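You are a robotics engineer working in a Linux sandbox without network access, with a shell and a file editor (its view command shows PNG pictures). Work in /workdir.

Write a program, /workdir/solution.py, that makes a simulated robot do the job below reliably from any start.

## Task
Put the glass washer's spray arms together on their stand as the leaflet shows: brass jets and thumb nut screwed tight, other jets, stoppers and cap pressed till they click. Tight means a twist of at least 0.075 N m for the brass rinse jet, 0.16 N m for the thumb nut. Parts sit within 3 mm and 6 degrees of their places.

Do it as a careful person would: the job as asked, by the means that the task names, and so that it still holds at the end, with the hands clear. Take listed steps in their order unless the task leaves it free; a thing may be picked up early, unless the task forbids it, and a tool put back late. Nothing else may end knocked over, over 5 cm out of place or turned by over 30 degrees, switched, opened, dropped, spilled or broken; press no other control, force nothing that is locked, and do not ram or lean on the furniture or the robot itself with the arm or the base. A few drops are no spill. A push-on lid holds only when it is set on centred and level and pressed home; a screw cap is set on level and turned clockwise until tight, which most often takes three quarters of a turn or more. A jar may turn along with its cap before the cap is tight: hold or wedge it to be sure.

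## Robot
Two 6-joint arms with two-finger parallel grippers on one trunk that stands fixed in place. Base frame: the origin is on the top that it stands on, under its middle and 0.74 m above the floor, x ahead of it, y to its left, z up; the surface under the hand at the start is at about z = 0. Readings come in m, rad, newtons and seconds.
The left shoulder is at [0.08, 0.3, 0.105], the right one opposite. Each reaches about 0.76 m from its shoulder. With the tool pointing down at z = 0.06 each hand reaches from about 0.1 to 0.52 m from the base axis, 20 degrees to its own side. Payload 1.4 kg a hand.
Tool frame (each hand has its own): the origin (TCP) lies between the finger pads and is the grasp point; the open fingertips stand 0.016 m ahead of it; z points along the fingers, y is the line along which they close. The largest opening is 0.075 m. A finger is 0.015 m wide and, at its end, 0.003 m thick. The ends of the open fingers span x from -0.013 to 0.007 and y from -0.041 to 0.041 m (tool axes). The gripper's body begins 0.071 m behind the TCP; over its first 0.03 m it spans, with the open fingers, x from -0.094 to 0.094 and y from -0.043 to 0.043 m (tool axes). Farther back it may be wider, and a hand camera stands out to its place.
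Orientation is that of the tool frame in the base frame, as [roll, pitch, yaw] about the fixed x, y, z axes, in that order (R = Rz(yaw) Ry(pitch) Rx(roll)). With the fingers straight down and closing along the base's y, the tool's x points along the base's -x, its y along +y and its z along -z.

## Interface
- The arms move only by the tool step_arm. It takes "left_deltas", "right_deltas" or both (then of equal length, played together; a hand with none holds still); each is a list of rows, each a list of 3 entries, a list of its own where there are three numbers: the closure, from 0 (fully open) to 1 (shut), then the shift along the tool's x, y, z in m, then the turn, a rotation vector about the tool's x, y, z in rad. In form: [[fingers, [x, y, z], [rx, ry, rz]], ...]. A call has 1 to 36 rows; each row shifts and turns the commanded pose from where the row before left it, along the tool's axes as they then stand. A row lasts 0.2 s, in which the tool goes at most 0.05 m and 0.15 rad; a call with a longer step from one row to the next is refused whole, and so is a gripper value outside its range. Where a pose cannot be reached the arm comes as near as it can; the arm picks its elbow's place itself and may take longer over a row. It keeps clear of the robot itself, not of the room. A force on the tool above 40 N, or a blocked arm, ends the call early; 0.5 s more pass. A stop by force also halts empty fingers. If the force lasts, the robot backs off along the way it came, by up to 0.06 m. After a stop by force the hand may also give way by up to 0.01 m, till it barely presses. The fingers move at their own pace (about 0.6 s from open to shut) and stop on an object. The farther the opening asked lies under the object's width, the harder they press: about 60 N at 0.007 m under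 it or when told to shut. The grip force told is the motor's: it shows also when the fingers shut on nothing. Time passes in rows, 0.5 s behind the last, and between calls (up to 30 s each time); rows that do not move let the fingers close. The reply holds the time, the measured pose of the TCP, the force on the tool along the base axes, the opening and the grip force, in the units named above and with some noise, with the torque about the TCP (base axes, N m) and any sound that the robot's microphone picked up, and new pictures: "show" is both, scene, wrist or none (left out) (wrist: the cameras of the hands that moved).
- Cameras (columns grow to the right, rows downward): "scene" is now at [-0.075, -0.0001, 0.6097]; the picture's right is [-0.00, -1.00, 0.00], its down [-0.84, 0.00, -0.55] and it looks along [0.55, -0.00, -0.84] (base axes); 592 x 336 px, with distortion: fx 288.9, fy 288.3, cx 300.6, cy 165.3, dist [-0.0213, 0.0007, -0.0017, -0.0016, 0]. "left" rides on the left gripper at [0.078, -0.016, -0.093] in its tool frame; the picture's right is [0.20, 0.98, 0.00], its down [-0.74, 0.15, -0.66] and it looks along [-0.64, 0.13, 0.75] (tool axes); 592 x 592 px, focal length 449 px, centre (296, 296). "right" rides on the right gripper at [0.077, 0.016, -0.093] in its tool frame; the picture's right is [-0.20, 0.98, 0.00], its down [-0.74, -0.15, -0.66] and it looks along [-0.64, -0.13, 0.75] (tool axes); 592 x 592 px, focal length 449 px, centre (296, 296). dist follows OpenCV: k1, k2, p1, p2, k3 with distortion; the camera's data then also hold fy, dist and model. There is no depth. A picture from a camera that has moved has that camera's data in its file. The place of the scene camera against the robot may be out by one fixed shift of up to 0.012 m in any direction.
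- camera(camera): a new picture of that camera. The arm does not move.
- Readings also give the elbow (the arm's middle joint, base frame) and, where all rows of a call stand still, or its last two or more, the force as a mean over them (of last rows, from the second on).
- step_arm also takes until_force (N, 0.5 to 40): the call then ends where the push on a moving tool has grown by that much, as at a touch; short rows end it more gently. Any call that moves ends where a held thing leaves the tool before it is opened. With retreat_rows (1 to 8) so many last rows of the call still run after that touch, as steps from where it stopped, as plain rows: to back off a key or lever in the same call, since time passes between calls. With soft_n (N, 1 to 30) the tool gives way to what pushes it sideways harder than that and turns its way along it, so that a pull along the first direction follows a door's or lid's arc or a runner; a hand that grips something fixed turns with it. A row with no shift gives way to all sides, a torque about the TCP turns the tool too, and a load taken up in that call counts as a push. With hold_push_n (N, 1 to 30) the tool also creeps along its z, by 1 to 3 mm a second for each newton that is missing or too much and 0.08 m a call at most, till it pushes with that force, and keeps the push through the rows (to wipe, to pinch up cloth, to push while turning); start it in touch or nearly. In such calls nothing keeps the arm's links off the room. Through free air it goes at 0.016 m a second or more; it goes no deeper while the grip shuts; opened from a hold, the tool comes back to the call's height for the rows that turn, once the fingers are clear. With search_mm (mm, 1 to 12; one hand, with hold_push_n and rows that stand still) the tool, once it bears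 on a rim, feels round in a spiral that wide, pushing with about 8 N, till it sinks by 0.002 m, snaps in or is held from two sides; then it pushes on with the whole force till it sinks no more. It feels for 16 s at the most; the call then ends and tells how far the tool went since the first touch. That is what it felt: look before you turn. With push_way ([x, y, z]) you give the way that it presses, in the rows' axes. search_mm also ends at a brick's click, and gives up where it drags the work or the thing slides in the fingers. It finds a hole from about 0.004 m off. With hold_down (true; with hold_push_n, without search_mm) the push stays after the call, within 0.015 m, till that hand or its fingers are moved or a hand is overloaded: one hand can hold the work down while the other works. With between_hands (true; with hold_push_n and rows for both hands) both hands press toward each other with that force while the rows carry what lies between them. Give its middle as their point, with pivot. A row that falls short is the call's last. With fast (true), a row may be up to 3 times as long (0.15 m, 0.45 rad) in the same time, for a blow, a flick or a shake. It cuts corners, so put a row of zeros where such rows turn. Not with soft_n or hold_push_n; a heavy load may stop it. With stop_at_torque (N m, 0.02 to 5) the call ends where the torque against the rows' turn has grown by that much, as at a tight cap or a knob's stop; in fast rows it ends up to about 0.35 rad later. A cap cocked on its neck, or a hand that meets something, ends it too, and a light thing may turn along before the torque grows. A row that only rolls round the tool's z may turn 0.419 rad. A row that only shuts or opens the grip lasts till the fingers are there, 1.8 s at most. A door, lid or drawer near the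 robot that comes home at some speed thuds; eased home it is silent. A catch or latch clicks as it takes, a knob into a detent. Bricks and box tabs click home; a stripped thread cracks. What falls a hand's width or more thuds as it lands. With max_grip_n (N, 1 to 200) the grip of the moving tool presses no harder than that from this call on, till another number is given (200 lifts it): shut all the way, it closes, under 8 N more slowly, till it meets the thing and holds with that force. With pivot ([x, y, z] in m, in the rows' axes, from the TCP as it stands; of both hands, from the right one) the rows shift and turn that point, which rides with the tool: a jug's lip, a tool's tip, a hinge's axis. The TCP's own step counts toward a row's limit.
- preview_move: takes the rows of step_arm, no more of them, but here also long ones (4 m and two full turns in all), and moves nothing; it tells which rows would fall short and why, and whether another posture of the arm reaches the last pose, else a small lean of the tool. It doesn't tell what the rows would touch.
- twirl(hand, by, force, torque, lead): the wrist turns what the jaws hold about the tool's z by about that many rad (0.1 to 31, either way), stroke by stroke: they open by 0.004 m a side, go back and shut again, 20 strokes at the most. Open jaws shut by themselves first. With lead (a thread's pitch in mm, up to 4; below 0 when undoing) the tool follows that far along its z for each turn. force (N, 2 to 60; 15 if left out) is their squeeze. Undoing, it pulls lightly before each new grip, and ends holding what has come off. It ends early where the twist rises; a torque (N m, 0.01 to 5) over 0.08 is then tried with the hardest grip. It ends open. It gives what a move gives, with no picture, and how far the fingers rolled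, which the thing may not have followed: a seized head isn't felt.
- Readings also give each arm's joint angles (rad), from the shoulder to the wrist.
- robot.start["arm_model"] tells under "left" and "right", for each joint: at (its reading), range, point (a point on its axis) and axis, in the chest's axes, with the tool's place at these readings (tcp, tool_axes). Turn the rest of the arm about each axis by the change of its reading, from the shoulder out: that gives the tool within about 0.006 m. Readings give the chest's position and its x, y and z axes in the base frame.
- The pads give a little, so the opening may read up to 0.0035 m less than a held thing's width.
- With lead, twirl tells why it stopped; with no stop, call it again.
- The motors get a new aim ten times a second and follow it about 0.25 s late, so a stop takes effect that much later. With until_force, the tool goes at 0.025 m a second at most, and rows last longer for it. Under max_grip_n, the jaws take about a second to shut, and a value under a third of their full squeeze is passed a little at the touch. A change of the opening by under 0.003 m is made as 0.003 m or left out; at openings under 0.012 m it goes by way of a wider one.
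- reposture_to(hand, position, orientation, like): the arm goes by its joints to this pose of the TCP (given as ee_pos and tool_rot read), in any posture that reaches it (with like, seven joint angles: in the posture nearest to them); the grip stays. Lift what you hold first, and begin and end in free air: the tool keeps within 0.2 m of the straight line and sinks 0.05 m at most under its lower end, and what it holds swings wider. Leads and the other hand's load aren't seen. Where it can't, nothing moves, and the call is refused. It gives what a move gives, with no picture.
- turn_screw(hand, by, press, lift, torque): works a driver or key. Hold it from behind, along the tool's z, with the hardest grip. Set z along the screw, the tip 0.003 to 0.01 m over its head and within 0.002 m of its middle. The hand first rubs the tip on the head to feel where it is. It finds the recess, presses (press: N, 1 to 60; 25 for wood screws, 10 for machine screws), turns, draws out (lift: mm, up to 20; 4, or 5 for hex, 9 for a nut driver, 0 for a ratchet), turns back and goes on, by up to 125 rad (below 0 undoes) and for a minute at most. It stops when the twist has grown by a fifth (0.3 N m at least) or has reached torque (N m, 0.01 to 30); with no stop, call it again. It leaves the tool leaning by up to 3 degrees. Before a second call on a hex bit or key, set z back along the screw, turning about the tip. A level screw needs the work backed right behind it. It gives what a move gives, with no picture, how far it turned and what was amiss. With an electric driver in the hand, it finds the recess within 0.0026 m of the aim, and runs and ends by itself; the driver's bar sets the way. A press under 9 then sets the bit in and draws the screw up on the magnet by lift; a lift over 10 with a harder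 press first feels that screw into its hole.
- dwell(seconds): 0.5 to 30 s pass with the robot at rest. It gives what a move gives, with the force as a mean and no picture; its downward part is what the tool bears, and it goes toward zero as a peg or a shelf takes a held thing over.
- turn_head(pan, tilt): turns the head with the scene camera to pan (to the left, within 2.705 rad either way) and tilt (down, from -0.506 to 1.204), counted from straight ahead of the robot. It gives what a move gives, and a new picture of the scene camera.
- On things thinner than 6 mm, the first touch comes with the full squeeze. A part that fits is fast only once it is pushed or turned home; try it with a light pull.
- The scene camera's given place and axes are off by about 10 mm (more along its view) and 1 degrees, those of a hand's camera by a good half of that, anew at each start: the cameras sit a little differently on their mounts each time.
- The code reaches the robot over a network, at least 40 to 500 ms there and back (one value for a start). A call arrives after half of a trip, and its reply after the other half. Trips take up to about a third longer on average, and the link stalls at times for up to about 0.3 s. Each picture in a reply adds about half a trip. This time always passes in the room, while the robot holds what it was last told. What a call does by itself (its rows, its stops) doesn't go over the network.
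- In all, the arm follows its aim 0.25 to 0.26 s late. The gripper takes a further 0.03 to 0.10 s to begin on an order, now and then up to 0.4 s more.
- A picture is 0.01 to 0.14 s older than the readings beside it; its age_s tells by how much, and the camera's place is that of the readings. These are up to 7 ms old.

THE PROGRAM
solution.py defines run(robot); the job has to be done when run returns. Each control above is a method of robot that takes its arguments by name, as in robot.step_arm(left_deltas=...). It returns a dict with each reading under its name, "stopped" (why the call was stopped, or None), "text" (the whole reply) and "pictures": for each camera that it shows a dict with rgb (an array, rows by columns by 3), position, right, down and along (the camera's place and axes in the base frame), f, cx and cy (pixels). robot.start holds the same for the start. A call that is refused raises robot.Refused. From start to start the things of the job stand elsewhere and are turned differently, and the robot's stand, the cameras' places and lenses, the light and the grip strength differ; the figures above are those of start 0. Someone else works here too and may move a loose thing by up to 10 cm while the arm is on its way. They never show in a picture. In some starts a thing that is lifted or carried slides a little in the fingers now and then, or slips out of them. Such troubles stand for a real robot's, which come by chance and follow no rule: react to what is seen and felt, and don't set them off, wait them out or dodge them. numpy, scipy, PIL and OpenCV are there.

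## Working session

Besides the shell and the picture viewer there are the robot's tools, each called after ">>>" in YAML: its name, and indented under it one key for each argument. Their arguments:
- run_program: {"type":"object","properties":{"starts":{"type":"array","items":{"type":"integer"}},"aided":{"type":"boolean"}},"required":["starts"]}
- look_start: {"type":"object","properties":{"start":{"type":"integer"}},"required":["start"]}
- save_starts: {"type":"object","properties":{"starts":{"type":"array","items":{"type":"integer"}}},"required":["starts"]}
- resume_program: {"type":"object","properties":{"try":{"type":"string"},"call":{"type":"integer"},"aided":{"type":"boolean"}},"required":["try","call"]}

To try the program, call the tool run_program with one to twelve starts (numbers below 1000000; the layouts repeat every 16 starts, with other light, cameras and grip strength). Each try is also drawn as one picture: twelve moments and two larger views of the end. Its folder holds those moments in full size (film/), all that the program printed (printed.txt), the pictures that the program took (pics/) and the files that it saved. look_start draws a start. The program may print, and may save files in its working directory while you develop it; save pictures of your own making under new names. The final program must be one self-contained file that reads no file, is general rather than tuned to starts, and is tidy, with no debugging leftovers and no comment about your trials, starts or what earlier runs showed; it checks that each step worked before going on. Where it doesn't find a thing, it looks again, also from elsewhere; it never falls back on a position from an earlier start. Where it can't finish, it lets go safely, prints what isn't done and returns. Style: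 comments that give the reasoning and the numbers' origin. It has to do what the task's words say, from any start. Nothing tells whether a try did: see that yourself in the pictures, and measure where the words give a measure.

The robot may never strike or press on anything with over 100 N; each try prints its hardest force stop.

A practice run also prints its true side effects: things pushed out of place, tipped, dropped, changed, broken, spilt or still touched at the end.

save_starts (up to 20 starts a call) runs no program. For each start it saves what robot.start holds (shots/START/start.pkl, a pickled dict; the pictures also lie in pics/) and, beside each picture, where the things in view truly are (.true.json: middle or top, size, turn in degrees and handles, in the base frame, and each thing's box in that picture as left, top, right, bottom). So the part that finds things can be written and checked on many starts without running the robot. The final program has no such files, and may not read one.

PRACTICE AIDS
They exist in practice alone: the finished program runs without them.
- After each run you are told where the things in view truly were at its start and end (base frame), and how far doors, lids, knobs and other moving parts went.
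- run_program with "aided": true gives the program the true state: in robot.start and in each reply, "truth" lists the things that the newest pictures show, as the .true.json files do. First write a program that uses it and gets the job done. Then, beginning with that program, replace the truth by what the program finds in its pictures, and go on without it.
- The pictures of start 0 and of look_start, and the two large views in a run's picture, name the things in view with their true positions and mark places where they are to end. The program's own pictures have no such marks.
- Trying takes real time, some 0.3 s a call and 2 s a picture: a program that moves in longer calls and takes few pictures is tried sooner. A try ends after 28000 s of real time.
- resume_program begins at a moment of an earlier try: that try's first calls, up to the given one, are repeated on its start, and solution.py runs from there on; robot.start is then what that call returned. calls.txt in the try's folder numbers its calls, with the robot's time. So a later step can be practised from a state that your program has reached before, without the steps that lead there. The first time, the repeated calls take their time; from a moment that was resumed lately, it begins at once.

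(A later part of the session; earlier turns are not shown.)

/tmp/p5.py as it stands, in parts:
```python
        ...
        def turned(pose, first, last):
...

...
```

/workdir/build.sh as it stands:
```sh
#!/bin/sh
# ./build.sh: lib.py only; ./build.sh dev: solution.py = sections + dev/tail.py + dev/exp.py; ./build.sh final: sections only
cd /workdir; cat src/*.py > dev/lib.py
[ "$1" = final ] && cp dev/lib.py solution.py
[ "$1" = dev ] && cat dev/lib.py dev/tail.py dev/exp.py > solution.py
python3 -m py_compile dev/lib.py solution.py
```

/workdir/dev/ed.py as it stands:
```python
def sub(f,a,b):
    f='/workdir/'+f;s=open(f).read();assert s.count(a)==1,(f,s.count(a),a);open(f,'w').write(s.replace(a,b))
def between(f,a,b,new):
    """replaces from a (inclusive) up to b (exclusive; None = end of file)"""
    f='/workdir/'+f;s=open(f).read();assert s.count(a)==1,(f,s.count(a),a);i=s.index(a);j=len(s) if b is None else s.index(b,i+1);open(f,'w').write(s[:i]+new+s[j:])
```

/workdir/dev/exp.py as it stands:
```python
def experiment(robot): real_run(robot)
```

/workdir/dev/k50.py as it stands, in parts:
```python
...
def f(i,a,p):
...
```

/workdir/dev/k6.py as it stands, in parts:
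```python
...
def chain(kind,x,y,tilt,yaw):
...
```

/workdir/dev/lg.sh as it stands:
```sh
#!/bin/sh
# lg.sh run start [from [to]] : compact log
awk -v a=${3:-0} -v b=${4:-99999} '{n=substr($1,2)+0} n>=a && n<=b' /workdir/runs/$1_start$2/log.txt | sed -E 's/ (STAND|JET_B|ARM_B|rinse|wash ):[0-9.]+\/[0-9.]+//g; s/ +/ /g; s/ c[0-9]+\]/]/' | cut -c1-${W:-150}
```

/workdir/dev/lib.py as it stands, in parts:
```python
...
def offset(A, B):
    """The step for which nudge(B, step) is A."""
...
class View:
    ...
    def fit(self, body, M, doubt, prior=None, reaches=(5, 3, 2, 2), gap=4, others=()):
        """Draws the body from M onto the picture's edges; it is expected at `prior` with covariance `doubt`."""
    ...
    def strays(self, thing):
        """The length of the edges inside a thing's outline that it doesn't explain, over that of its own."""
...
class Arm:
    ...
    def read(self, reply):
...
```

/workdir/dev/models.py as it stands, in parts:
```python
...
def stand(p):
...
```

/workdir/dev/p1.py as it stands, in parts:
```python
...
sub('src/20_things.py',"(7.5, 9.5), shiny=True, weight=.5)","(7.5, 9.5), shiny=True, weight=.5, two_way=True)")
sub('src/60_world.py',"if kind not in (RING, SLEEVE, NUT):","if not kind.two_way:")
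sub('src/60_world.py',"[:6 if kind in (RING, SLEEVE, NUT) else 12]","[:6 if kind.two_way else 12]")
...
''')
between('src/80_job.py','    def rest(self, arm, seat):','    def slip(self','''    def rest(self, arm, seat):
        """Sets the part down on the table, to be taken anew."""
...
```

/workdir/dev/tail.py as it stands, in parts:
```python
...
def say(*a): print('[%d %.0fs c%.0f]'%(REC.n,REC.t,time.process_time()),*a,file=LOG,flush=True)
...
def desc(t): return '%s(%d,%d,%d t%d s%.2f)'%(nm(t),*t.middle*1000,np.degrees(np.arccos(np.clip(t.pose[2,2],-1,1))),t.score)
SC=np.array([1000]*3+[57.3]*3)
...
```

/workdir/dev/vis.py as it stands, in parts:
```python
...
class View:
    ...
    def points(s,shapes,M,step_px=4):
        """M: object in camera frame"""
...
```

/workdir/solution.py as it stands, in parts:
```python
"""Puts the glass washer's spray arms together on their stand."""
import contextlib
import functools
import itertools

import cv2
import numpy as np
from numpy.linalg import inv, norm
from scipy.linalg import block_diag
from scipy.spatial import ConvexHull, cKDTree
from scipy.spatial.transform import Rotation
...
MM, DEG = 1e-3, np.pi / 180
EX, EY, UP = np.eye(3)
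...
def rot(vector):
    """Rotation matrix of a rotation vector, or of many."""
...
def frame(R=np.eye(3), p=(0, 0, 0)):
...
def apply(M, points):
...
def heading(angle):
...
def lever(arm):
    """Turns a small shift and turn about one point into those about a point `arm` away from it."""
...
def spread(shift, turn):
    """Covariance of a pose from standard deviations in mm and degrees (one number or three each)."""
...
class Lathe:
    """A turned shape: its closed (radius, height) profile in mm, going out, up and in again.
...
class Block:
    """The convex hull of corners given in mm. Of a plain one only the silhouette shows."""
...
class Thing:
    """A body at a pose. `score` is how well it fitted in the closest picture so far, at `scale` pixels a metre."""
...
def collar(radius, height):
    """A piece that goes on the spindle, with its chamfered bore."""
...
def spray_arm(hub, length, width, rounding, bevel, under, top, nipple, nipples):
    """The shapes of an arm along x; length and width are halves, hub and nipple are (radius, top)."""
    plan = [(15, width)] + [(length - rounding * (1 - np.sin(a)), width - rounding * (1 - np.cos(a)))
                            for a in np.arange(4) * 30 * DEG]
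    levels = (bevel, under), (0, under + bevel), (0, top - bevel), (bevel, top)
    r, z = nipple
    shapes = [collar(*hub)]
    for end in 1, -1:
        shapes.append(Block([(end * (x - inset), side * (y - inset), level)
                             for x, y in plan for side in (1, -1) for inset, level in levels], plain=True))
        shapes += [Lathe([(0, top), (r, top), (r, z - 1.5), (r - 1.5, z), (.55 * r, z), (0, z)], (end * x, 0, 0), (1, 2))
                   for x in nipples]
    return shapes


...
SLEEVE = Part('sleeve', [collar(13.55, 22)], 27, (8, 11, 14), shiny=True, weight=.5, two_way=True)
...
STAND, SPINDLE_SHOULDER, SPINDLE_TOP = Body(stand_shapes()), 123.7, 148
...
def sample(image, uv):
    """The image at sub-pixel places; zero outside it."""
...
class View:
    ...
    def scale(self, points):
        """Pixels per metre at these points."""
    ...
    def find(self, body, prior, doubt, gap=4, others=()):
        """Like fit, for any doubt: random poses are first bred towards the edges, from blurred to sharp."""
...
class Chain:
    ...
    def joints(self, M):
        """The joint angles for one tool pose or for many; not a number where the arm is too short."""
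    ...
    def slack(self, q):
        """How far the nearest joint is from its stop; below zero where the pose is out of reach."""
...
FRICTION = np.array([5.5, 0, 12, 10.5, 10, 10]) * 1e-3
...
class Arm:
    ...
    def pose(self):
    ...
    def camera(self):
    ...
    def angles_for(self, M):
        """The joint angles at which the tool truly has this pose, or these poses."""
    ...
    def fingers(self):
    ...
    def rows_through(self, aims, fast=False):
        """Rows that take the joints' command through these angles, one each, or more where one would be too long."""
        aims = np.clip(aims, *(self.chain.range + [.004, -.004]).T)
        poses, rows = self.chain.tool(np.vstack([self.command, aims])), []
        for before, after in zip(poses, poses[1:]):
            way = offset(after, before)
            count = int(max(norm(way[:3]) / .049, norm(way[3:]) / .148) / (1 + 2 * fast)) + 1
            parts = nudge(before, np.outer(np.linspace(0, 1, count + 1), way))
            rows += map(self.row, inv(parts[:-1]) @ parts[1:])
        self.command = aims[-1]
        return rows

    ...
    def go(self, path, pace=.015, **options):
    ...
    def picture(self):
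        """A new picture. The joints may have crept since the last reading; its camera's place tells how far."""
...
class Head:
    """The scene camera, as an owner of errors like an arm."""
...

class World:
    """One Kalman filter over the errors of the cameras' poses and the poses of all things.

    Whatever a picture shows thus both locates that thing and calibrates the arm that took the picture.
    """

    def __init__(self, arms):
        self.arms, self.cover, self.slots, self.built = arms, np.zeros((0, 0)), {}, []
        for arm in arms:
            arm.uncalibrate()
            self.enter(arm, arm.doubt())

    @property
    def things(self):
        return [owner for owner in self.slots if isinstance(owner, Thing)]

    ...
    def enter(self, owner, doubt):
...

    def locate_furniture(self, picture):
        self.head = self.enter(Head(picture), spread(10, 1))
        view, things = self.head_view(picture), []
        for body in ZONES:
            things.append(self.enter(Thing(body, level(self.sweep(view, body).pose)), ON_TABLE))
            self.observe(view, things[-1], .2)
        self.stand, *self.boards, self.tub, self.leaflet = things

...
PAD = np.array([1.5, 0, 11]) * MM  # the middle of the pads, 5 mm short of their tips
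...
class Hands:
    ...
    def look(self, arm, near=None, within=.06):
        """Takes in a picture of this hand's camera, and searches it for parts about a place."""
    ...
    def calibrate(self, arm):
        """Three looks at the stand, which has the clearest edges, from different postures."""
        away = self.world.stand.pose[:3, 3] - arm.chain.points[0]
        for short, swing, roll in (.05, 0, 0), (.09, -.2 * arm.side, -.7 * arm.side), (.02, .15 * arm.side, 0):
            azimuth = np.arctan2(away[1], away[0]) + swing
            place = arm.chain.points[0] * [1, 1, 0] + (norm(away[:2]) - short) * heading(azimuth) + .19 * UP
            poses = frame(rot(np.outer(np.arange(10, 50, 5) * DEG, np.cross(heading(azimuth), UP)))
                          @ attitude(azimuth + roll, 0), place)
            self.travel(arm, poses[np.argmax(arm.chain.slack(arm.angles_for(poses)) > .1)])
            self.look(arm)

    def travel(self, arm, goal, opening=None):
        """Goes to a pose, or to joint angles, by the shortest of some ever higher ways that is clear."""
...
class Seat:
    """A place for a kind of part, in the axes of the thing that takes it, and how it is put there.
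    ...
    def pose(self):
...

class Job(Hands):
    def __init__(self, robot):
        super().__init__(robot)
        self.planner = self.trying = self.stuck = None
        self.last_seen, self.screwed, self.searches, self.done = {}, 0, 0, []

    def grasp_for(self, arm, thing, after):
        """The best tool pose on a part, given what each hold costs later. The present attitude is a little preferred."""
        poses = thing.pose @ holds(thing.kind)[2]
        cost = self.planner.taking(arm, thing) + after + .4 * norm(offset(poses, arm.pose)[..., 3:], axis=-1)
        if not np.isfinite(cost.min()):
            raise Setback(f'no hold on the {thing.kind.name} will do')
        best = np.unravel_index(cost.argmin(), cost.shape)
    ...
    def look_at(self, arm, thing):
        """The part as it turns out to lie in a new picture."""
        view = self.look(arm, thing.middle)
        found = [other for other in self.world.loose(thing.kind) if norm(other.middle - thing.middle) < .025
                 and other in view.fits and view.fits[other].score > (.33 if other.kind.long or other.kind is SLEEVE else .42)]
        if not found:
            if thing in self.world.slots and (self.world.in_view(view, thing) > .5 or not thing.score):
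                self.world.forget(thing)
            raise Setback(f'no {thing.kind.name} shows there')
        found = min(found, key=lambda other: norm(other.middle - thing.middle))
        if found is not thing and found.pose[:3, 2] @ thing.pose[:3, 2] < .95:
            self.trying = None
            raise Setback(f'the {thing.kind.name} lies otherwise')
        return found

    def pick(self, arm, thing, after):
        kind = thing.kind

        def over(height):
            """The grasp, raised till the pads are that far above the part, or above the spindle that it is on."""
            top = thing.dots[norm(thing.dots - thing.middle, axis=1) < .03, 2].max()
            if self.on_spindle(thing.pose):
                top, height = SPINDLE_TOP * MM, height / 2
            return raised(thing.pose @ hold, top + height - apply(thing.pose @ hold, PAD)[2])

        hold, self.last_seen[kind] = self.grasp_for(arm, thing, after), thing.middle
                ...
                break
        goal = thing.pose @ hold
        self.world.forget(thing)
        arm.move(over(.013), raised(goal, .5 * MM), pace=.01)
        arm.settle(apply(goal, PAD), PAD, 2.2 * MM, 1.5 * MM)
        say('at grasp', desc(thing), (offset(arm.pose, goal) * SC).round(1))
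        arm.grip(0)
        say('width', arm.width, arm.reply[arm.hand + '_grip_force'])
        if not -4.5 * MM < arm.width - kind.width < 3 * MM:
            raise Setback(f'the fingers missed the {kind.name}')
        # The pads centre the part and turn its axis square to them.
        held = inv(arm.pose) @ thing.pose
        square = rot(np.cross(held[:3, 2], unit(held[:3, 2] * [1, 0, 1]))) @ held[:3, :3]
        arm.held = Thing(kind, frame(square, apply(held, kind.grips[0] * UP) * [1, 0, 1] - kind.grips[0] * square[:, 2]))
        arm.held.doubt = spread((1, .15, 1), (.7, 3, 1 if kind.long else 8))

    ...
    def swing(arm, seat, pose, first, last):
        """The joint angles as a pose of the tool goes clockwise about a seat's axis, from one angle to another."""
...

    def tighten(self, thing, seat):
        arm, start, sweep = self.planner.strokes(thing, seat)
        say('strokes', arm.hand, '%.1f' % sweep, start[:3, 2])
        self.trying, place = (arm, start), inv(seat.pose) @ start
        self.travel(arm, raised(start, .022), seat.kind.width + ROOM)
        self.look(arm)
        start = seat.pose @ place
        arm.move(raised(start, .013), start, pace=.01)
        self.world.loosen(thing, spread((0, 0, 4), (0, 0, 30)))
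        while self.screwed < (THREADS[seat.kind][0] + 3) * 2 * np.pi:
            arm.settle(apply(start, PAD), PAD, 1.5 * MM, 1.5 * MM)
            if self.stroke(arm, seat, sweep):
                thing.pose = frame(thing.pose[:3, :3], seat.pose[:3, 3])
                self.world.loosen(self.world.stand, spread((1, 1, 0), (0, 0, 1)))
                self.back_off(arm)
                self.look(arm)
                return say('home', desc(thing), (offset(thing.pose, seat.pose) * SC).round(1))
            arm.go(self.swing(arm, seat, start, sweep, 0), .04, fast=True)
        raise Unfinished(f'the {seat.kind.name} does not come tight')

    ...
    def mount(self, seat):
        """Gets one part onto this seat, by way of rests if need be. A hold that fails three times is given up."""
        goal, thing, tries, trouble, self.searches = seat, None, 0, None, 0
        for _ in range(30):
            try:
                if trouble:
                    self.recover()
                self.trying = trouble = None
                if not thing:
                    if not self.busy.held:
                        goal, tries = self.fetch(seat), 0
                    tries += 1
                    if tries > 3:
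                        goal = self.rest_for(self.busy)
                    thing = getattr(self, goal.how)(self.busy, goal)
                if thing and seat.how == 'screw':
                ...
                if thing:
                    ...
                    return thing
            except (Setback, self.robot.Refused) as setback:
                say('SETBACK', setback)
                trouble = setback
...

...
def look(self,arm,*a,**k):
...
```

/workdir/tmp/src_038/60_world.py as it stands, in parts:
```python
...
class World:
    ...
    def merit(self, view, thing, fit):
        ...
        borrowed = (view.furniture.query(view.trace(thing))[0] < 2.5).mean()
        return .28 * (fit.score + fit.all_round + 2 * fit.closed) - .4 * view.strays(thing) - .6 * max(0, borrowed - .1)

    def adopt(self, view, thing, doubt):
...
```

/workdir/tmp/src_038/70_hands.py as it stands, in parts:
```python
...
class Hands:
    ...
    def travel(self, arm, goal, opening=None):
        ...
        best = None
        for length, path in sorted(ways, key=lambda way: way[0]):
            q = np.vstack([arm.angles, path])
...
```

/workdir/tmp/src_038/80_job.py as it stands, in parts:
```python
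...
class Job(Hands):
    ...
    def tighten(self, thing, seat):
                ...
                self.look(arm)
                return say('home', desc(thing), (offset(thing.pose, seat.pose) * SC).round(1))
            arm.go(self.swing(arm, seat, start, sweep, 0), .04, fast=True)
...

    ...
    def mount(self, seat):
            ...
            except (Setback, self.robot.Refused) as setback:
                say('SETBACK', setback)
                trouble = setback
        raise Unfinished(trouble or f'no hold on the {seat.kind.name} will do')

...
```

View /workdir/tmp/m.jpg

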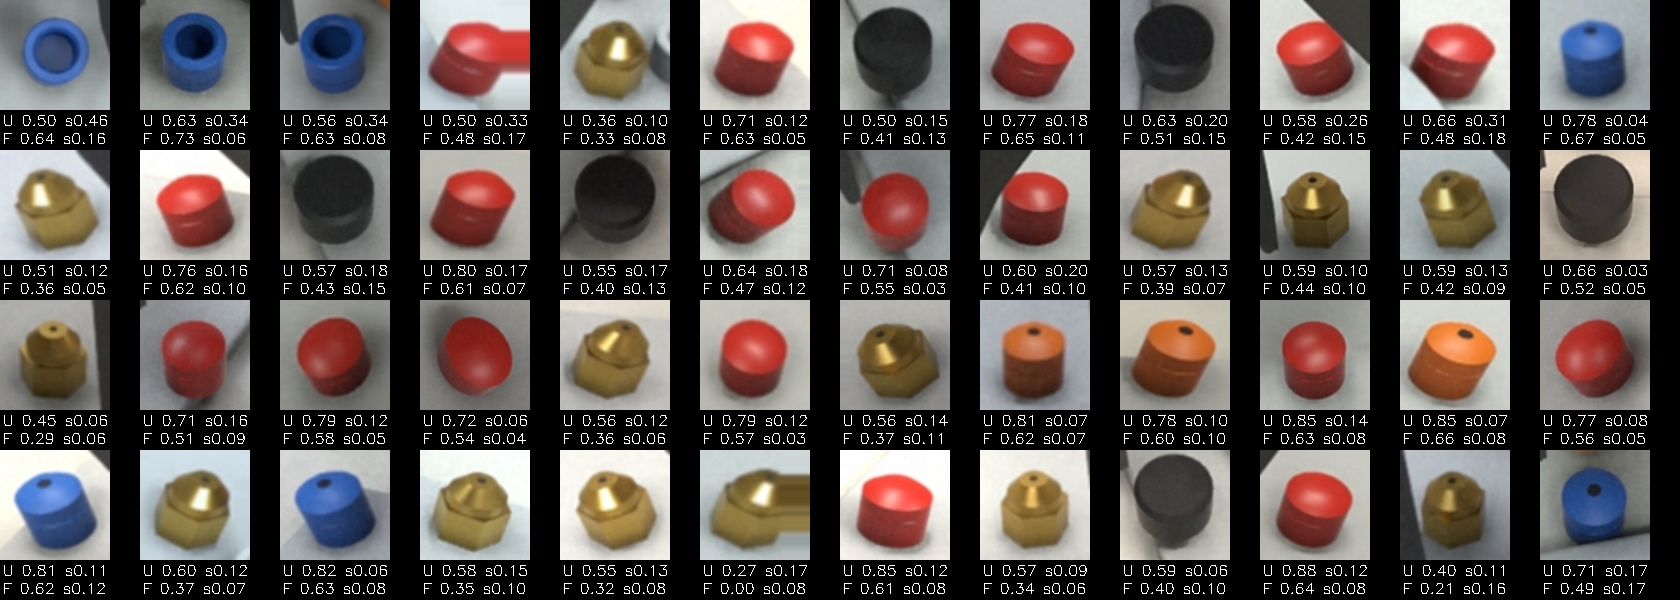

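```bash
cd /workdir; python3 - <<'E'
exec(open('dev/ed.py').read())
sub('src/60_world.py',"""        return .28 * (fit.score + fit.all_round + 2 * fit.closed) - .4 * view.strays(thing) - .6 * max(0, borrowed - .1)
""","""        strays = view.strays(thing)  # up to 0.2 from seams and highlights; an open socket that is overlooked gives 0.3
        return (.28 * (fit.score + fit.all_round + 2 * fit.closed) - .4 * strays - .5 * np.clip(strays - .2, 0, .15)
                - .6 * max(0, borrowed - .1))
""")
E
./build.sh; python3 dev/k50.py; for s in 109 110 111; do W=170 dev/lg.sh 038 $s | grep -B3 -E "SETBACK the (ring|wash|sleeve|rinse)" | grep -vE "look|^--" ; done
```

```text
159 blue jet(499,-503,8 t180 s0.72)
    blue jet(499,-503,7 t179 s0.00) fit 0.75 0.71 0.61 strays 0.06 merit 0.73
    blue jet(499,-504,9 t0 s0.00) fit 0.74 0.70 0.66 strays 0.34 merit 0.57
196 blue jet(206,-1,8 t180 s0.70)
    blue jet(206,-1,7 t179 s0.00) fit 0.74 0.69 0.59 strays 0.08 merit 0.70
    blue jet(206,-1,9 t0 s0.00) fit 0.75 0.71 0.66 strays 0.31 merit 0.60
198 blue jet(206,-1,8 t179 s0.77)
    blue jet(206,-1,7 t179 s0.00) fit 0.77 0.72 0.67 strays 0.06 merit 0.77
    blue jet(206,-1,10 t0 s0.00) fit 0.78 0.73 0.69 strays 0.30 merit 0.63
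246 blue jet(209,0,8 t180 s0.68)
    blue jet(209,0,7 t179 s0.00) fit 0.74 0.65 0.56 strays 0.07 merit 0.67
    blue jet(209,0,9 t0 s0.00) fit 0.77 0.70 0.69 strays 0.30 merit 0.63
249 blue jet(209,-1,8 t180 s0.76)
    blue jet(209,-1,8 t179 s0.00) fit 0.75 0.72 0.67 strays 0.05 merit 0.77
    blue jet(209,0,10 t0 s0.00) fit 0.74 0.72 0.63 strays 0.34 merit 0.56
284 blue jet(212,-4,8 t179 s0.72)
    blue jet(212,-4,7 t179 s0.00) fit 0.72 0.69 0.61 strays 0.05 merit 0.72
    blue jet(212,-4,10 t0 s0.00) fit 0.73 0.71 0.62 strays 0.29 merit 0.58
[57 186s] miss [0.03 0.29] 4.2
[58 190s] down [ 0. 0.1 83.6 -0.6 -0.3 0.3]
[58 190s] SETBACK the wash arm does not go on
[364 1015s] placed z 94.3 0.14
[364 1015s] higher 11.0 0.58
[364 1015s] SETBACK the rinse arm is caught above its place
[42 141s] miss [-2.51 -0.26] 2.1
[43 144s] down [ 1.7 0.4 94.9 -1.1 -0.6 -0.2]
[43 144s] SETBACK the ring does not go on
[61 171s] miss [-1.03 -0.2 ] 1.3
[62 174s] down [ 0.8 0.2 94.7 -0.9 -0.5 0.1]
[62 174s] SETBACK the ring does not go on
[91 236s] arrived [ 0.7 -3.6 -4.5 -0.6 -0.1 -0.1] cost 0.81 rise 21
[95 243s] over tip [ 1.4 -3.4 -0. -2. -1.1 0.2]
[95 243s] SETBACK the wash arm misses the spindle
[113 272s] miss [ 0.71 -1.02] 2.3
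[114 274s] down [-1.1 0.8 83.4 -0.6 -0.4 0.1]
[114 274s] SETBACK the wash arm does not go on
[31 125s] miss [0.59 0.8 ] 2.8
[32 129s] down [-0.4 0.3 94.5 0.8 -1. 0.2]
[32 129s] SETBACK the ring does not go on
[41 147s] miss [-0.5 0.32] 3.3
[42 151s] down [ 0.2 0.2 95.1 0.5 -0.6 0.1]
[42 151s] SETBACK the ring does not go on
[281 871s] miss [ 0.18 -0.76] 3.4
[282 876s] down [-0.8 -0.3 58.9 -0.8 -0.3 -0.2]
[282 876s] SETBACK the sleeve does not go on
```

```bash
cd /workdir; cp -r src tmp/src_dev; python3 - <<'E'
import re,glob
exec(open('dev/ed.py').read())
J='src/80_job.py'
sub(J,"return say('home', desc(thing), (offset(thing.pose, seat.pose) * SC).round(1))","return")
sub(J,"                say('SETBACK', setback)\n","                print(f'Trying again: {setback}.')\n")
for f in glob.glob('src/*.py'):
    s=open(f).read()
    s=re.sub(r'^ *(say|save)\(.*\n','',s,flags=re.M)
    s=s.strip('\n')+'\n'+('' if f.endswith('80_job.py') else '\n\n')
    open(f,'w').write(s)
E
./build.sh; grep -nE "say\(|SC\b|desc\(|save\(" src/*; awk 'length>120{print FILENAME":"FNR": "$0}' src/*.py
```

```text
src/20_things.py:38:         shapes += [Lathe([(0, top), (r, top), (r, z - 1.5), (r - 1.5, z), (.55 * r, z), (0, z)], (end * x, 0, 0), (1, 2))
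src/20_things.py:80: JET_SHAPES = [Lathe([(0, 9.5), (5.3, 9.5), (5.3, 1.1), (6.3, 0), (9, 0), (9, 13.6), (1.9, 16.8), (0, 16.8)], smooth=(3,))]
src/30_vision.py:169:         shown = weight ** (.5 if body.ribs else 1) * np.exp(-.5 * (miss / np.hypot(1, body.ribs * self.scale(points))) ** 2)
src/50_arm.py:56:         return lever(self.camera[:3, 3] - self.pose[:3, 3]) @ np.hstack([*per_bend, -per_joint * self.play, per_bend[6]])
src/50_arm.py:75:         told = frame(Rotation.from_euler('xyz', reply[self.hand + '_tool_rot']).as_matrix(), reply[self.hand + '_ee_pos'])
src/50_arm.py:149:         return FRICTION + np.multiply.outer(norm((wrist - self.chain.points[1])[..., :2], axis=-1), [0, .052, 0, 0, 0, 0])
src/50_arm.py:286:         local = np.hstack([apply(inv(poses), points), apply(inv(told), robot)]).astype(np.float32).transpose(2, 0, 1).copy()
src/60_world.py:211:         others, firm, loose = [*arm.fingers(), self.stand, *self.built], spread((.3, .05, .3), (.2, 1, .2)), spread((3, .2, 3), (1, 8, 1))
src/60_world.py:215:             fit = view.find(held.kind, arm.pose @ frame(R, PAD - R @ PAD) @ held.pose, doubt, 3 + 2 * held.kind.long, others)
src/60_world.py:292:             *hue, shade = np.median(sample(view.colours, uv + heading(np.arange(8.))[:, :2] * view.scale(point) * 5 * MM), 0)
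src/70_hands.py:156:             k = np.argmax([worth @ seen / (2 + norm((q - arm.angles) * [1.5, 1, 1, 0, 1, 1]) + 3 * (arm is not self.busy))
src/75_plan.py:51:                               + np.maximum(0, 1 - gap / (7 * MM)) ** 2 * 4 + np.maximum(0, 1 - height / (3.5 * MM)) ** 2 * 2
src/75_plan.py:114:         """The seats on a bare spot of the table that both arms reach well: upright, then lying in several directions."""
src/75_plan.py:200:                     options += [((cost + extra).min() - 150 * gain, (arm, poses[(cost + extra).argmin()], shift))] * bool(gain > 0)
src/80_job.py:17:         """The best tool pose on a part, given what each hold costs later. The present attitude is a little preferred."""
src/80_job.py:30:                  and other in view.fits and view.fits[other].score > (.33 if other.kind.long or other.kind is SLEEVE else .42)]
src/80_job.py:69:         arm.held = Thing(kind, frame(square, apply(held, kind.grips[0] * UP) * [1, 0, 1] - kind.grips[0] * square[:, 2]))
src/80_job.py:290:                 arm.go(self.swing(arm, seat, pose, done, done + step), .04, free=False, push=3 * (self.screwed < 4), twist=.3)
src/80_job.py:370:             return self.mount(Seat(kind, 'slip', stand, (0, 0, z), SPINDLE_SHOULDER - z, SPINDLE_TOP - z, rot(turn * UP)))
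```

```bash
cd /workdir; python3 - <<'E'
exec(open('dev/ed.py').read())
G,T,V,A,W,H,P,J=['src/'+n+'.py' for n in '10_geometry 20_things 30_vision 50_arm 60_world 70_hands 75_plan 80_job'.split()]
sub(G,'''"""Puts the glass washer's spray arms together on their stand."""
''','''"""Puts the glass washer's spray arms together on their stand.

The parts fit to within a millimetre, while the arms' readings are off by several. So every thing has a model that is
fitted to the edges in the pictures, and each fit both locates the thing and calibrates the arm that looked. Each
part is then picked up (and set down to be taken anew, if it lies badly), lined up over its seat by sight, and put on.
A step counts only when it was seen, heard or felt to have worked; otherwise it is made again.

Lengths are in metres and angles in radians unless said otherwise. Poses are 4 x 4 matrices in the base frame.
"""
''')
sub(T,'''        shapes += [Lathe([(0, top), (r, top), (r, z - 1.5), (r - 1.5, z), (.55 * r, z), (0, z)], (end * x, 0, 0), (1, 2))
                   for x in nipples]
''','''        shapes += [Lathe(profile, (end * x, 0, 0), smooth=(1, 2)) for x in nipples]
''')
sub(T,'''    shapes = [collar(*hub)]
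''','''    profile = (0, top), (r, top), (r, z - 1.5), (r - 1.5, z), (.55 * r, z), (0, z)
    shapes = [collar(*hub)]
''')
sub(T,'''            shapes.append(Block([(end * (x - inset), side * (y - inset), level)
                             for x, y in plan for side in (1, -1) for inset, level in levels], plain=True))'''[4:],
'''        shapes.append(Block([(end * (x - inset), side * (y - inset), height)
                             for x, y in plan for side in (1, -1) for inset, height in levels], plain=True))''')
sub(T,'''(1.9, 16.8), (0, 16.8)], smooth=(3,))]''','''(1.9, 16.8), (0, 16.8)],
                    smooth=(3,))]''')
sub(V,'''        shown = weight ** (.5 if body.ribs else 1) * np.exp(-.5 * (miss / np.hypot(1, body.ribs * self.scale(points))) ** 2)
''','''        leeway = np.hypot(1, body.ribs * self.scale(points))
        shown = weight ** (.5 if body.ribs else 1) * np.exp(-.5 * (miss / leeway) ** 2)
''')
sub(A,'''        return lever(self.camera[:3, 3] - self.pose[:3, 3]) @ np.hstack([*per_bend, -per_joint * self.play, per_bend[6]])
''','''        of_tool = np.hstack([*per_bend, -per_joint * self.play, per_bend[6]])
        return lever(self.camera[:3, 3] - self.pose[:3, 3]) @ of_tool
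''')
sub(A,'''        told = frame(Rotation.from_euler('xyz', reply[self.hand + '_tool_rot']).as_matrix(), reply[self.hand + '_ee_pos'])
        q = self.chain.joints(told)
''','''        """The joint angles are worked out from the tool's pose, which is told more finely than they are."""
        axes = Rotation.from_euler('xyz', reply[self.hand + '_tool_rot']).as_matrix()
        q = self.chain.joints(frame(axes, reply[self.hand + '_ee_pos']))
''')
sub(A,'''        return FRICTION + np.multiply.outer(norm((wrist - self.chain.points[1])[..., :2], axis=-1), [0, .052, 0, 0, 0, 0])
''','''        out = norm((wrist - self.chain.points[1])[..., :2], axis=-1)
        return FRICTION + np.multiply.outer(out, [0, .052, 0, 0, 0, 0])
''')
sub(A,'''        local = np.hstack([apply(inv(poses), points), apply(inv(told), robot)]).astype(np.float32).transpose(2, 0, 1).copy()
''','''        local = np.hstack([apply(inv(poses), points), apply(inv(told), robot)])
        local = local.astype(np.float32).transpose(2, 0, 1).copy()
''')
sub(A,'''        """Rows that take the joints' command through these angles, one each, or more where one would be too long."""
''','''        """Rows that take the joints' command through these angles: one each, or more where one would be longer
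        than the 0.05 m and 0.15 rad that step_arm takes."""
''')
sub(W,'''        others, firm, loose = [*arm.fingers(), self.stand, *self.built], spread((.3, .05, .3), (.2, 1, .2)), spread((3, .2, 3), (1, 8, 1))
''','''        others = [*arm.fingers(), self.stand, *self.built]
        firm, loose = spread((.3, .05, .3), (.2, 1, .2)), spread((3, .2, 3), (1, 8, 1))  # the pads allow no move in y
''')
sub(W,'''            fit = view.find(held.kind, arm.pose @ frame(R, PAD - R @ PAD) @ held.pose, doubt, 3 + 2 * held.kind.long, others)
''','''            swung = arm.pose @ frame(R, PAD - R @ PAD) @ held.pose
            fit = view.find(held.kind, swung, doubt, 3 + 2 * held.kind.long, others)
''')
sub(W,'''            *hue, shade = np.median(sample(view.colours, uv + heading(np.arange(8.))[:, :2] * view.scale(point) * 5 * MM), 0)
''','''            circle = uv + heading(np.arange(8.))[:, :2] * view.scale(point) * 5 * MM
            *hue, shade = np.median(sample(view.colours, circle), 0)
''')
sub(W,'''    def locate_furniture(self, picture):
        self.head = self.enter(Head(picture), spread(10, 1))
''','''    def locate_furniture(self, picture):
        self.head = self.enter(Head(picture), spread(10, 1))  # its place is told to about 10 mm and 1 degree
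''')
sub(W,'''class World:
    """One Kalman filter over the errors of the cameras' poses and the poses of all things.

    Whatever a picture shows thus both locates that thing and calibrates the arm that took the picture.
    """
''','''class World:
    """One Kalman filter over the errors of the cameras' poses and the poses of all things.

    Whatever a picture shows thus both locates that thing and calibrates the arm that took the picture.
    The limits on a fit's score lie between what a true outline gets (0.5 to 0.9 in a close picture, less from afar
    or on shiny metal) and what chance edges get (up to about 0.3).
    """
''')
sub(W,'''        self.arms, self.cover, self.slots, self.built = arms, np.zeros((0, 0)), {}, []
''','''        self.arms, self.cover, self.slots, self.built = arms, np.zeros((0, 0)), {}, []
        self.head = self.stand = self.boards = self.tub = self.leaflet = None
''')
sub(H,'''            k = np.argmax([worth @ seen / (2 + norm((q - arm.angles) * [1.5, 1, 1, 0, 1, 1]) + 3 * (arm is not self.busy))
                           for arm, q, seen in options])
            arm, q, seen = options.pop(k)
''','''            effort = [2 + norm((q - arm.angles) * [1.5, 1, 1, 0, 1, 1]) + 3 * (arm is not self.busy)
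                      for arm, q, _ in options]
            arm, q, seen = options.pop(np.argmax(np.divide([worth @ seen for *_, seen in options], effort)))
''')
sub(H,'''            self.travel(arm, poses[np.argmax(arm.chain.slack(arm.angles_for(poses)) > .1)])
            self.look(arm)
''','''            with contextlib.suppress(Setback):  # all later looks go on calibrating, so one may be missed
                self.travel(arm, poses[np.argmax(arm.chain.slack(arm.angles_for(poses)) > .1)])
                self.look(arm)
''')
sub(P,'''                              + np.maximum(0, 1 - gap / (7 * MM)) ** 2 * 4 + np.maximum(0, 1 - height / (3.5 * MM)) ** 2 * 2
                              + blind)
''','''                              + np.maximum(0, 1 - gap / (7 * MM)) ** 2 * 4
                              + np.maximum(0, 1 - height / (3.5 * MM)) ** 2 * 2 + blind)
''')
sub(P,'''The seats on a bare spot of the table that both arms reach well: upright, then lying in several directions.''',
'''The seats on a bare spot of the table that both arms reach well: upright, then lying in several ways.''')
sub(P,'''                    options += [((cost + extra).min() - 150 * gain, (arm, poses[(cost + extra).argmin()], shift))] * bool(gain > 0)
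''','''                    if gain > 0:
                        options.append(((cost + extra).min() - 150 * gain, (arm, poses[(cost + extra).argmin()], shift)))
'''.replace("options.append(((cost + extra).min() - 150 * gain, (arm, poses[(cost + extra).argmin()], shift)))","total = cost + extra - 150 * gain\n                        options.append((total.min(), (arm, poses[total.argmin()], shift)))"))
sub(J,'''The best tool pose on a part, given what each hold costs later. The present attitude is a little preferred.''',
'''The best tool pose on a part, given what each hold costs later; the present attitude is a bit preferred.''')
sub(J,'''        found = [other for other in self.world.loose(thing.kind) if norm(other.middle - thing.middle) < .025
                 and other in view.fits and view.fits[other].score > (.33 if other.kind.long or other.kind is SLEEVE else .42)]
''','''        least = .33 if thing.kind.long or thing.kind is SLEEVE else .42  # bare steel shows fewer of its edges
        found = [other for other in self.world.loose(thing.kind) if norm(other.middle - thing.middle) < .025
                 and other in view.fits and view.fits[other].score > least]
''')
sub(J,'''        arm.held = Thing(kind, frame(square, apply(held, kind.grips[0] * UP) * [1, 0, 1] - kind.grips[0] * square[:, 2]))
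''','''        gripped = apply(held, kind.grips[0] * UP) * [1, 0, 1]
        arm.held = Thing(kind, frame(square, gripped - kind.grips[0] * square[:, 2]))
''')
sub(J,'''        if not -4.5 * MM < arm.width - kind.width < 3 * MM:
''','''        if not -4.5 * MM < arm.width - kind.width < 3 * MM:  # the pads give by up to 3.5 mm
''')
sub(J,'''                arm.go(self.swing(arm, seat, pose, done, done + step), .04, free=False, push=3 * (self.screwed < 4), twist=.3)
''','''                push = 3 * (self.screwed < 4)  # till the thread has caught
                arm.go(self.swing(arm, seat, pose, done, done + step), .04, free=False, push=push, twist=.3)
''')
sub(J,'''            return self.mount(Seat(kind, 'slip', stand, (0, 0, z), SPINDLE_SHOULDER - z, SPINDLE_TOP - z, rot(turn * UP)))
''','''            depth, clear = SPINDLE_SHOULDER - z, SPINDLE_TOP - z
            return self.mount(Seat(kind, 'slip', stand, (0, 0, z), depth, clear, rot(turn * UP)))
''')
sub(J,'''class Job(Hands):
''','''class Job(Hands):
    """The steps of the work. `trying` is the arm and pose of the present attempt, to be avoided if it fails;
    `stuck` is a part that is on its host but not home, and `screwed` is how far the present thread was turned."""

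''')
sub(J,'''    def pick(self, arm, thing, after):
''','''    def pick(self, arm, thing, after):
        """Looks at the part from just above it, since it may have been moved meanwhile, and grips it."""
''')
sub(J,'''    def tighten(self, thing, seat):
''','''    def tighten(self, thing, seat):
        """Turns a part on its thread stroke by stroke, till it is felt to be tight."""
''')
sub(J,'''            except (Setback, self.robot.Refused) as setback:
''','''            except (Setback, self.robot.Refused, np.linalg.LinAlgError) as setback:
''')
E
./build.sh final; awk 'length>120{print FILENAME":"FNR": "$0}' solution.py; wc solution.py; python3 - <<'E'
import ast,builtins,re
src=open('/workdir/solution.py').read();tree=ast.parse(src)
# names defined but never used
names=set(n.id for n in ast.walk(tree) if isinstance(n,ast.Name) and isinstance(n.ctx,ast.Load))|set(n.attr for n in ast.walk(tree) if isinstance(n,ast.Attribute) and isinstance(n.ctx,ast.Load))
defs=set()
for n in ast.walk(tree):
    if isinstance(n,(ast.FunctionDef,ast.ClassDef)): defs.add(n.name)
    if isinstance(n,ast.Name) and isinstance(n.ctx,ast.Store): defs.add(n.id)
    if isinstance(n,ast.Attribute) and isinstance(n.ctx,ast.Store): defs.add(n.attr)
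    if isinstance(n,ast.arg): defs.add(n.arg)
    if isinstance(n,ast.alias): defs.add(n.asname or n.name)
    if isinstance(n,ast.ExceptHandler) and n.name: defs.add(n.name)
print('unused',sorted(d for d in defs if d not in names))
print('undefined',sorted(set(n.id for n in ast.walk(tree) if isinstance(n,ast.Name) and isinstance(n.ctx,ast.Load))-defs-set(dir(builtins))))
for f in ast.walk(tree):
    if isinstance(f,ast.FunctionDef):
        st=set(n.id for n in ast.walk(f) if isinstance(n,ast.Name) and isinstance(n.ctx,ast.Store))|set(a.arg for a in f.args.args)
        ld=set(n.id for n in ast.walk(f) if isinstance(n,ast.Name) and isinstance(n.ctx,ast.Load))
        if st-ld-{'_','self'}: print(f.name,f.lineno,st-ld-{'_','self'})
# per-scope undefined globals
import symtable
top=symtable.symtable(src,'s','exec');g=set(s.get_name() for s in top.get_symbols() if s.is_assigned() or s.is_imported() or s.is_namespace())|set(dir(builtins))
def walk(t):
    for s in t.get_symbols():
        if s.is_global() and s.is_referenced() and s.get_name() not in g: print('undef',t.get_name(),s.get_name())
    for c in t.get_children(): walk(c)
walk(top)
E
```

```text
  2219  15706 122110 solution.py
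unused ['_', 'press', 'run', 'screw', 'slip']
undefined []
edges 185 {'eye'}
hides 188 {'rays'}
travel 1508 {'length'}
```

```bash
cd /workdir; sed -i 's/for length, path in sorted(ways/for _, path in sorted(ways/' src/70_hands.py; ./build.sh final; grep -n -B3 -A2 "^# -----" solution.py | cut -c1-90 | head -70; grep -niE "trial|start [0-9]|run [0-9]|earlier|debug|open\(|pickle|truth" solution.py; python3 -c "
import importlib.util,time;t=time.time();s=importlib.util.spec_from_file_location('s','/workdir/solution.py');m=importlib.util.module_from_spec(s);s.loader.exec_module(m);print(time.time()-t)"; cp solution.py tmp/final_1.py
```

```text
23-EX, EY, UP = np.eye(3)
24-
25-
26:# ---------------------------------------------------------------- poses and shapes
27-
28-def rot(vector):
--
259-        return self.kind.hides(apply(back, points), apply(back, eye))
260-
261-
262:# ---------------------------------------------------------------- the things, in mm a
263-
264-class Part(Body):
--
388-    tube(64, 0, 151, at=(60, y, 0)), box((30, 107), (y - 112, y + 112), (0, 52)))], 10
389-
390-
391:# ---------------------------------------------------------------- finding a body in a
392-
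393-def sample(image, uv):
--
612-        return self.fit(body, nudge(prior, mean), doubt, prior, gap=gap, others=others
613-
614-
615:# ---------------------------------------------------------------- an arm's joints
616-
617-JOINTS = [0, 1, 3, 4, 5, 6]  # the third of the seven readings is a joint that these a
--
679-        return np.nan_to_num(np.minimum(q - self.range[:, 0], self.range[:, 1] - q).mi
680-
681-
682:# ---------------------------------------------------------------- moving an arm
683-
684-# A moving joint trails its command by a fixed angle (rad; the shoulder by more, the m
--
986-        return gap, height, distance(self.sight, np.eye(4))
987-
988-
989:# ---------------------------------------------------------------- what is where
990-
991-LOCAL_DOUBT = spread(.6, .15)  # of a hand's pose, what a calibration of the links lea
--
1424-        return seen.mean()
1425-
1426-
1427:# ---------------------------------------------------------------- looking, reaching 
1428-
1429-DOWN = np.diag([-1., 1, -1])
--
1592-        return found()
1593-
1594-
1595:# ---------------------------------------------------------------- choosing how to ho
1596-
1597-SCREW_GRIP = 10.5 * MM  # a height of the pads over the seat that suits the part all 
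--
1797-        return min(options, key=lambda option: option[0])[1]
1798-
1799-
1800:# ---------------------------------------------------------------- the job
1801-
1802-CLICK = 1.2 * MM  # how far a push fit sinks as it clicks
1.2050886154174805
```

>>> run_program:
  starts: [121,112,115,116]
  aided: false

```text
start 121: the program ran to its end; ended at 2604 s after 916 calls; force stops 0; side effects: none; picture: runs/039_start121/film.png
truly, at the start (base frame, m): spray arm stand middle [0.325, -0.105, 0.074], turned -90.0 degrees; bearing ring middle [0.277, 0.271, 0.013], turned -27.0 degrees; bearing ring middle [0.369, 0.218, 0.013], turned 170.0 degrees; bearing ring middle [0.353, 0.164, 0.013], turned -89.0 degrees; spacer sleeve middle [0.45, 0.104, 0.013], turned 6.0 degrees; wash arm middle [0.326, 0.338, 0.032], turned 1.0 degrees; rinse arm middle [0.259, 0.202, 0.021], turned 54.0 degrees; drive jet middle [0.183, -0.277, 0.017], turned 14.0 degrees; wash jet middle [0.49, -0.31, 0.009], turned 99.0 degrees; wash jet middle [0.163, -0.485, 0.009], turned 0.0 degrees; wash jet middle [0.36, -0.355, 0.017], turned 105.0 degrees; wash jet middle [0.314, -0.376, 0.017], turned -34.0 degrees; drive jet middle [0.327, -0.322, 0.017], turned -90.0 degrees; end stopper middle [0.179, -0.315, 0.019], turned -24.0 degrees; brass rinse jet middle [0.279, -0.331, 0.017], turned -42.0 degrees; brass rinse jet middle [0.337, -0.412, 0.017], turned -118.0 degrees
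truly, at the end (base frame, m): spray arm stand middle [0.344, -0.047, 0.074], turned -89.0 degrees; bearing ring middle [0.344, -0.047, 0.092], turned 58.0 degrees; bearing ring middle [0.344, -0.047, 0.119], turned 167.0 degrees; spacer sleeve middle [0.344, -0.047, 0.076], turned 99.0 degrees; wash arm middle [0.344, -0.047, 0.053], turned -88.0 degrees; rinse arm middle [0.345, -0.047, 0.109], turned 91.0 degrees; drive jet middle [0.341, 0.057, 0.066], turned 177.0 degrees; wash jet middle [0.346, -0.125, 0.066], turned -166.0 degrees; wash jet middle [0.342, 0.031, 0.066], turned 80.0 degrees; wash jet middle [0.346, -0.099, 0.066], turned 115.0 degrees; wash jet middle [0.342, 0.005, 0.066], turned 150.0 degrees; drive jet middle [0.347, -0.151, 0.066], turned 130.0 degrees; end stopper middle [0.34, 0.083, 0.059], turned -83.0 degrees; end stopper middle [0.348, -0.177, 0.059], turned 74.0 degrees; brass rinse jet middle [0.287, -0.047, 0.121], turned 46.0 degrees; brass rinse jet middle [0.403, -0.046, 0.121], turned -82.0 degrees
Trying again: the blue jet lies otherwise.
Trying again: no sleeve shows there.
Trying again: no sleeve shows there.
Trying again: no sleeve shows there.
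Trying again: stopped in row 9 (right hand): the held thing left the tool; the commanded pose is now the measured one.
Trying again: the thumb nut does not go on.
Trying again: the thumb nut does not go on.
Trying again: the red cap does not go on.
All parts are in place, clicked in or screwed tight.

start 112: the program ran to its end; ended at 1945 s after 644 calls; force stops 0; side effects: none; picture: runs/039_start112/film.png
truly, at the start (base frame, m): spray arm stand middle [0.325, -0.105, 0.074], turned -90.0 degrees; bearing ring middle [0.277, 0.379, 0.013], turned -76.0 degrees; bearing ring middle [0.333, 0.191, 0.013], turned 28.0 degrees; bearing ring middle [0.369, 0.134, 0.013], turned 164.0 degrees; spacer sleeve middle [0.447, 0.262, 0.019], turned -85.0 degrees; wash arm middle [0.325, 0.335, 0.032], turned 0.0 degrees; rinse arm middle [0.268, 0.22, 0.021], turned 103.0 degrees; drive jet middle [0.314, -0.539, 0.009], turned 84.0 degrees; wash jet middle [0.423, -0.502, 0.017], turned 110.0 degrees; wash jet middle [0.459, -0.37, 0.017], turned -27.0 degrees; wash jet middle [0.253, -0.375, 0.017], turned 70.0 degrees; wash jet middle [0.267, -0.321, 0.017], turned 116.0 degrees; drive jet middle [0.272, -0.451, 0.017], turned -96.0 degrees; end stopper middle [0.364, -0.47, 0.019], turned -178.0 degrees; end stopper middle [0.428, -0.424, 0.019], turned 156.0 degrees; brass rinse jet middle [0.269, -0.41, 0.017], turned -9.0 degrees
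truly, at the end (base frame, m): spray arm stand middle [0.325, -0.105, 0.074], turned -90.0 degrees; bearing ring middle [0.325, -0.105, 0.119], turned 164.0 degrees; bearing ring middle [0.325, -0.105, 0.092], turned 34.0 degrees; bearing ring middle [0.325, -0.104, 0.035], turned -120.0 degrees; spacer sleeve middle [0.325, -0.105, 0.076], turned 177.0 degrees; wash arm middle [0.325, -0.106, 0.053], turned -90.0 degrees; rinse arm middle [0.324, -0.105, 0.109], turned 90.0 degrees; drive jet middle [0.325, -0.21, 0.066], turned 106.0 degrees; wash jet middle [0.325, -0.158, 0.066], turned 82.0 degrees; wash jet middle [0.325, -0.054, 0.066], turned 77.0 degrees; wash jet middle [0.325, -0.028, 0.066], turned -169.0 degrees; wash jet middle [0.325, -0.184, 0.066], turned 71.0 degrees; drive jet middle [0.325, -0.002, 0.066], turned 98.0 degrees; end stopper middle [0.325, -0.236, 0.059], turned 5.0 degrees; end stopper middle [0.325, 0.024, 0.059], turned 16.0 degrees; brass rinse jet middle [0.266, -0.104, 0.121], turned -16.0 degrees
Trying again: no ring shows there.
Trying again: the blue jet does not go on.
Trying again: no hold on a thumb nut will do.
All parts are in place, clicked in or screwed tight.

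start 115: the program ran to its end; ended at 2578 s after 884 calls; force stops 0; side effects: none; picture: runs/039_start115/film.png
truly, at the start (base frame, m): spray arm stand middle [0.325, -0.105, 0.074], turned -90.0 degrees; bearing ring middle [0.357, 0.368, 0.013], turned -112.0 degrees; bearing ring middle [0.303, 0.186, 0.013], turned -114.0 degrees; bearing ring middle [0.37, 0.089, 0.005], turned -126.0 degrees; spacer sleeve middle [0.45, 0.187, 0.019], turned -8.0 degrees; wash arm middle [0.325, 0.335, 0.032], turned 0.0 degrees; rinse arm middle [0.278, 0.209, 0.023], turned -53.0 degrees; drive jet middle [0.264, -0.525, 0.017], turned -55.0 degrees; wash jet middle [0.526, -0.465, 0.009], turned -88.0 degrees; wash jet middle [0.434, -0.526, 0.017], turned 121.0 degrees; wash jet middle [0.369, -0.394, 0.017], turned -7.0 degrees; wash jet middle [0.291, -0.39, 0.017], turned 87.0 degrees; drive jet middle [0.25, -0.308, 0.017], turned 10.0 degrees; end stopper middle [0.155, -0.325, 0.011], turned 80.0 degrees; end stopper middle [0.22, -0.37, 0.021], turned -90.0 degrees; brass rinse jet middle [0.292, -0.31, 0.017], turned -90.0 degrees
truly, at the end (base frame, m): spray arm stand middle [0.325, -0.105, 0.074], turned -90.0 degrees; bearing ring middle [0.325, -0.105, 0.119], turned 104.0 degrees; bearing ring middle [0.325, -0.105, 0.092], turned -111.0 degrees; spacer sleeve middle [0.325, -0.105, 0.076], turned 67.0 degrees; wash arm middle [0.325, -0.105, 0.053], turned -90.0 degrees; rinse arm middle [0.324, -0.105, 0.109], turned -90.0 degrees; drive jet middle [0.325, -0.001, 0.066], turned 24.0 degrees; wash jet middle [0.325, -0.027, 0.066], turned 4.0 degrees; wash jet middle [0.325, -0.053, 0.066], turned -90.0 degrees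; wash jet middle [0.325, -0.157, 0.066], turned 0.0 degrees; wash jet middle [0.324, -0.183, 0.066], turned -75.0 degrees; drive jet middle [0.324, -0.209, 0.066], turned 81.0 degrees; end stopper middle [0.326, 0.025, 0.059], turned -31.0 degrees; end stopper middle [0.324, -0.235, 0.059], turned -140.0 degrees; brass rinse jet middle [0.436, -0.106, 0.121], turned -31.0 degrees; brass rinse jet middle [0.266, -0.104, 0.121], turned -76.0 degrees
Trying again: no ring shows there.
Trying again: the blue jet lies otherwise.
Trying again: the orange jet does not go on.
Trying again: the stopper does not click.
Trying again: the stopper lies otherwise.
Trying again: no stopper shows there.
Trying again: no stopper shows there.
Trying again: no stopper shows there.
Trying again: no stopper shows there.
Trying again: the stopper is hard to get at.
Trying again: the stopper is hard to get at.
Trying again: the stopper is hard to get at.
Trying again: the stopper is hard to get at.
Trying again: the stopper is hard to get at.
Trying again: this hold will not do.
Trying again: this hold will not do.
Trying again: this hold will not do.
All parts are in place, clicked in or screwed tight.

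start 116: the program ran to its end; ended at 2646 s after 928 calls; force stops 0; side effects: none; picture: runs/039_start116/film.png
truly, at the start (base frame, m): spray arm stand middle [0.325, -0.105, 0.074], turned -90.0 degrees; bearing ring middle [0.169, 0.237, 0.013], turned -79.0 degrees; bearing ring middle [0.445, 0.079, 0.005], turned 20.0 degrees; bearing ring middle [0.277, 0.082, 0.005], turned 18.0 degrees; spacer sleeve middle [0.433, 0.145, 0.019], turned -38.0 degrees; wash arm middle [0.317, 0.339, 0.032], turned -1.0 degrees; rinse arm middle [0.315, 0.249, 0.031], turned -91.0 degrees; drive jet middle [0.496, -0.381, 0.009], turned 78.0 degrees; wash jet middle [0.318, -0.569, 0.009], turned 155.0 degrees; wash jet middle [0.502, -0.481, 0.009], turned 93.0 degrees; wash jet middle [0.343, -0.316, 0.017], turned 159.0 degrees; wash jet middle [0.33, -0.363, 0.017], turned 112.0 degrees; drive jet middle [0.331, -0.404, 0.017], turned -50.0 degrees; end stopper middle [0.211, -0.471, 0.019], turned -118.0 degrees; end stopper middle [0.182, -0.41, 0.019], turned 36.0 degrees; brass rinse jet middle [0.28, -0.404, 0.017], turned -27.0 degrees
truly, at the end (base frame, m): spray arm stand middle [0.325, -0.105, 0.074], turned -90.0 degrees; bearing ring middle [0.325, -0.105, 0.119], turned -96.0 degrees; wash arm middle [0.325, -0.104, 0.053], turned -90.0 degrees; rinse arm middle [0.324, -0.105, 0.109], turned -90.0 degrees; drive jet middle [0.324, -0.208, 0.066], turned -66.0 degrees; wash jet middle [0.326, -0.026, 0.066], turned -82.0 degrees; wash jet middle [0.324, -0.182, 0.066], turned -99.0 degrees; wash jet middle [0.325, -0.156, 0.066], turned 98.0 degrees; wash jet middle [0.325, -0.052, 0.066], turned -129.0 degrees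; drive jet middle [0.326, 0.0, 0.066], turned 110.0 degrees; end stopper middle [0.326, 0.026, 0.059], turned 71.0 degrees; end stopper middle [0.324, -0.234, 0.059], turned -140.0 degrees; brass rinse jet middle [0.266, -0.105, 0.121], turned 127.0 degrees; brass rinse jet middle [0.382, -0.105, 0.121], turned -142.0 degrees; brass rinse jet middle [0.436, -0.106, 0.121], turned -60.0 degrees; brass rinse jet middle [0.212, -0.104, 0.121], turned -106.0 degrees
Trying again: the blue jet does not go on.
Trying again: the blue jet lies otherwise.
Trying again: the blue jet lies otherwise.
Trying again: the blue jet does not go on.
Trying again: the orange jet lies otherwise.
Trying again: the stopper does not go on.
Trying again: no sleeve shows there.
Trying again: no ring shows there.
Trying again: no hold on a thumb nut will do.
All parts are in place, clicked in or screwed tight.
```

```bash
cd /workdir; ls runs/039_start121/ runs/039_start121/film; python3 -c "
import cv2;print(cv2.imread('runs/039_start121/film.png').shape)"; grep -n -iE "left the tool|stopped|block" runs/039_start*/calls.txt | cut -c1-200 | head
```

```text
runs/039_start121/:
calls.txt
film
film.png
pics
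printed.txt
solution.py

runs/039_start121/film:
00_0s.png
01_67s.png
02_161s.png
03_263s.png
04_432s.png
05_682s.png
06_1006s.png
07_1234s.png
08_1518s.png
09_1872s.png
10_2205s.png
11_2604s.png
(1000, 1280, 3)
```

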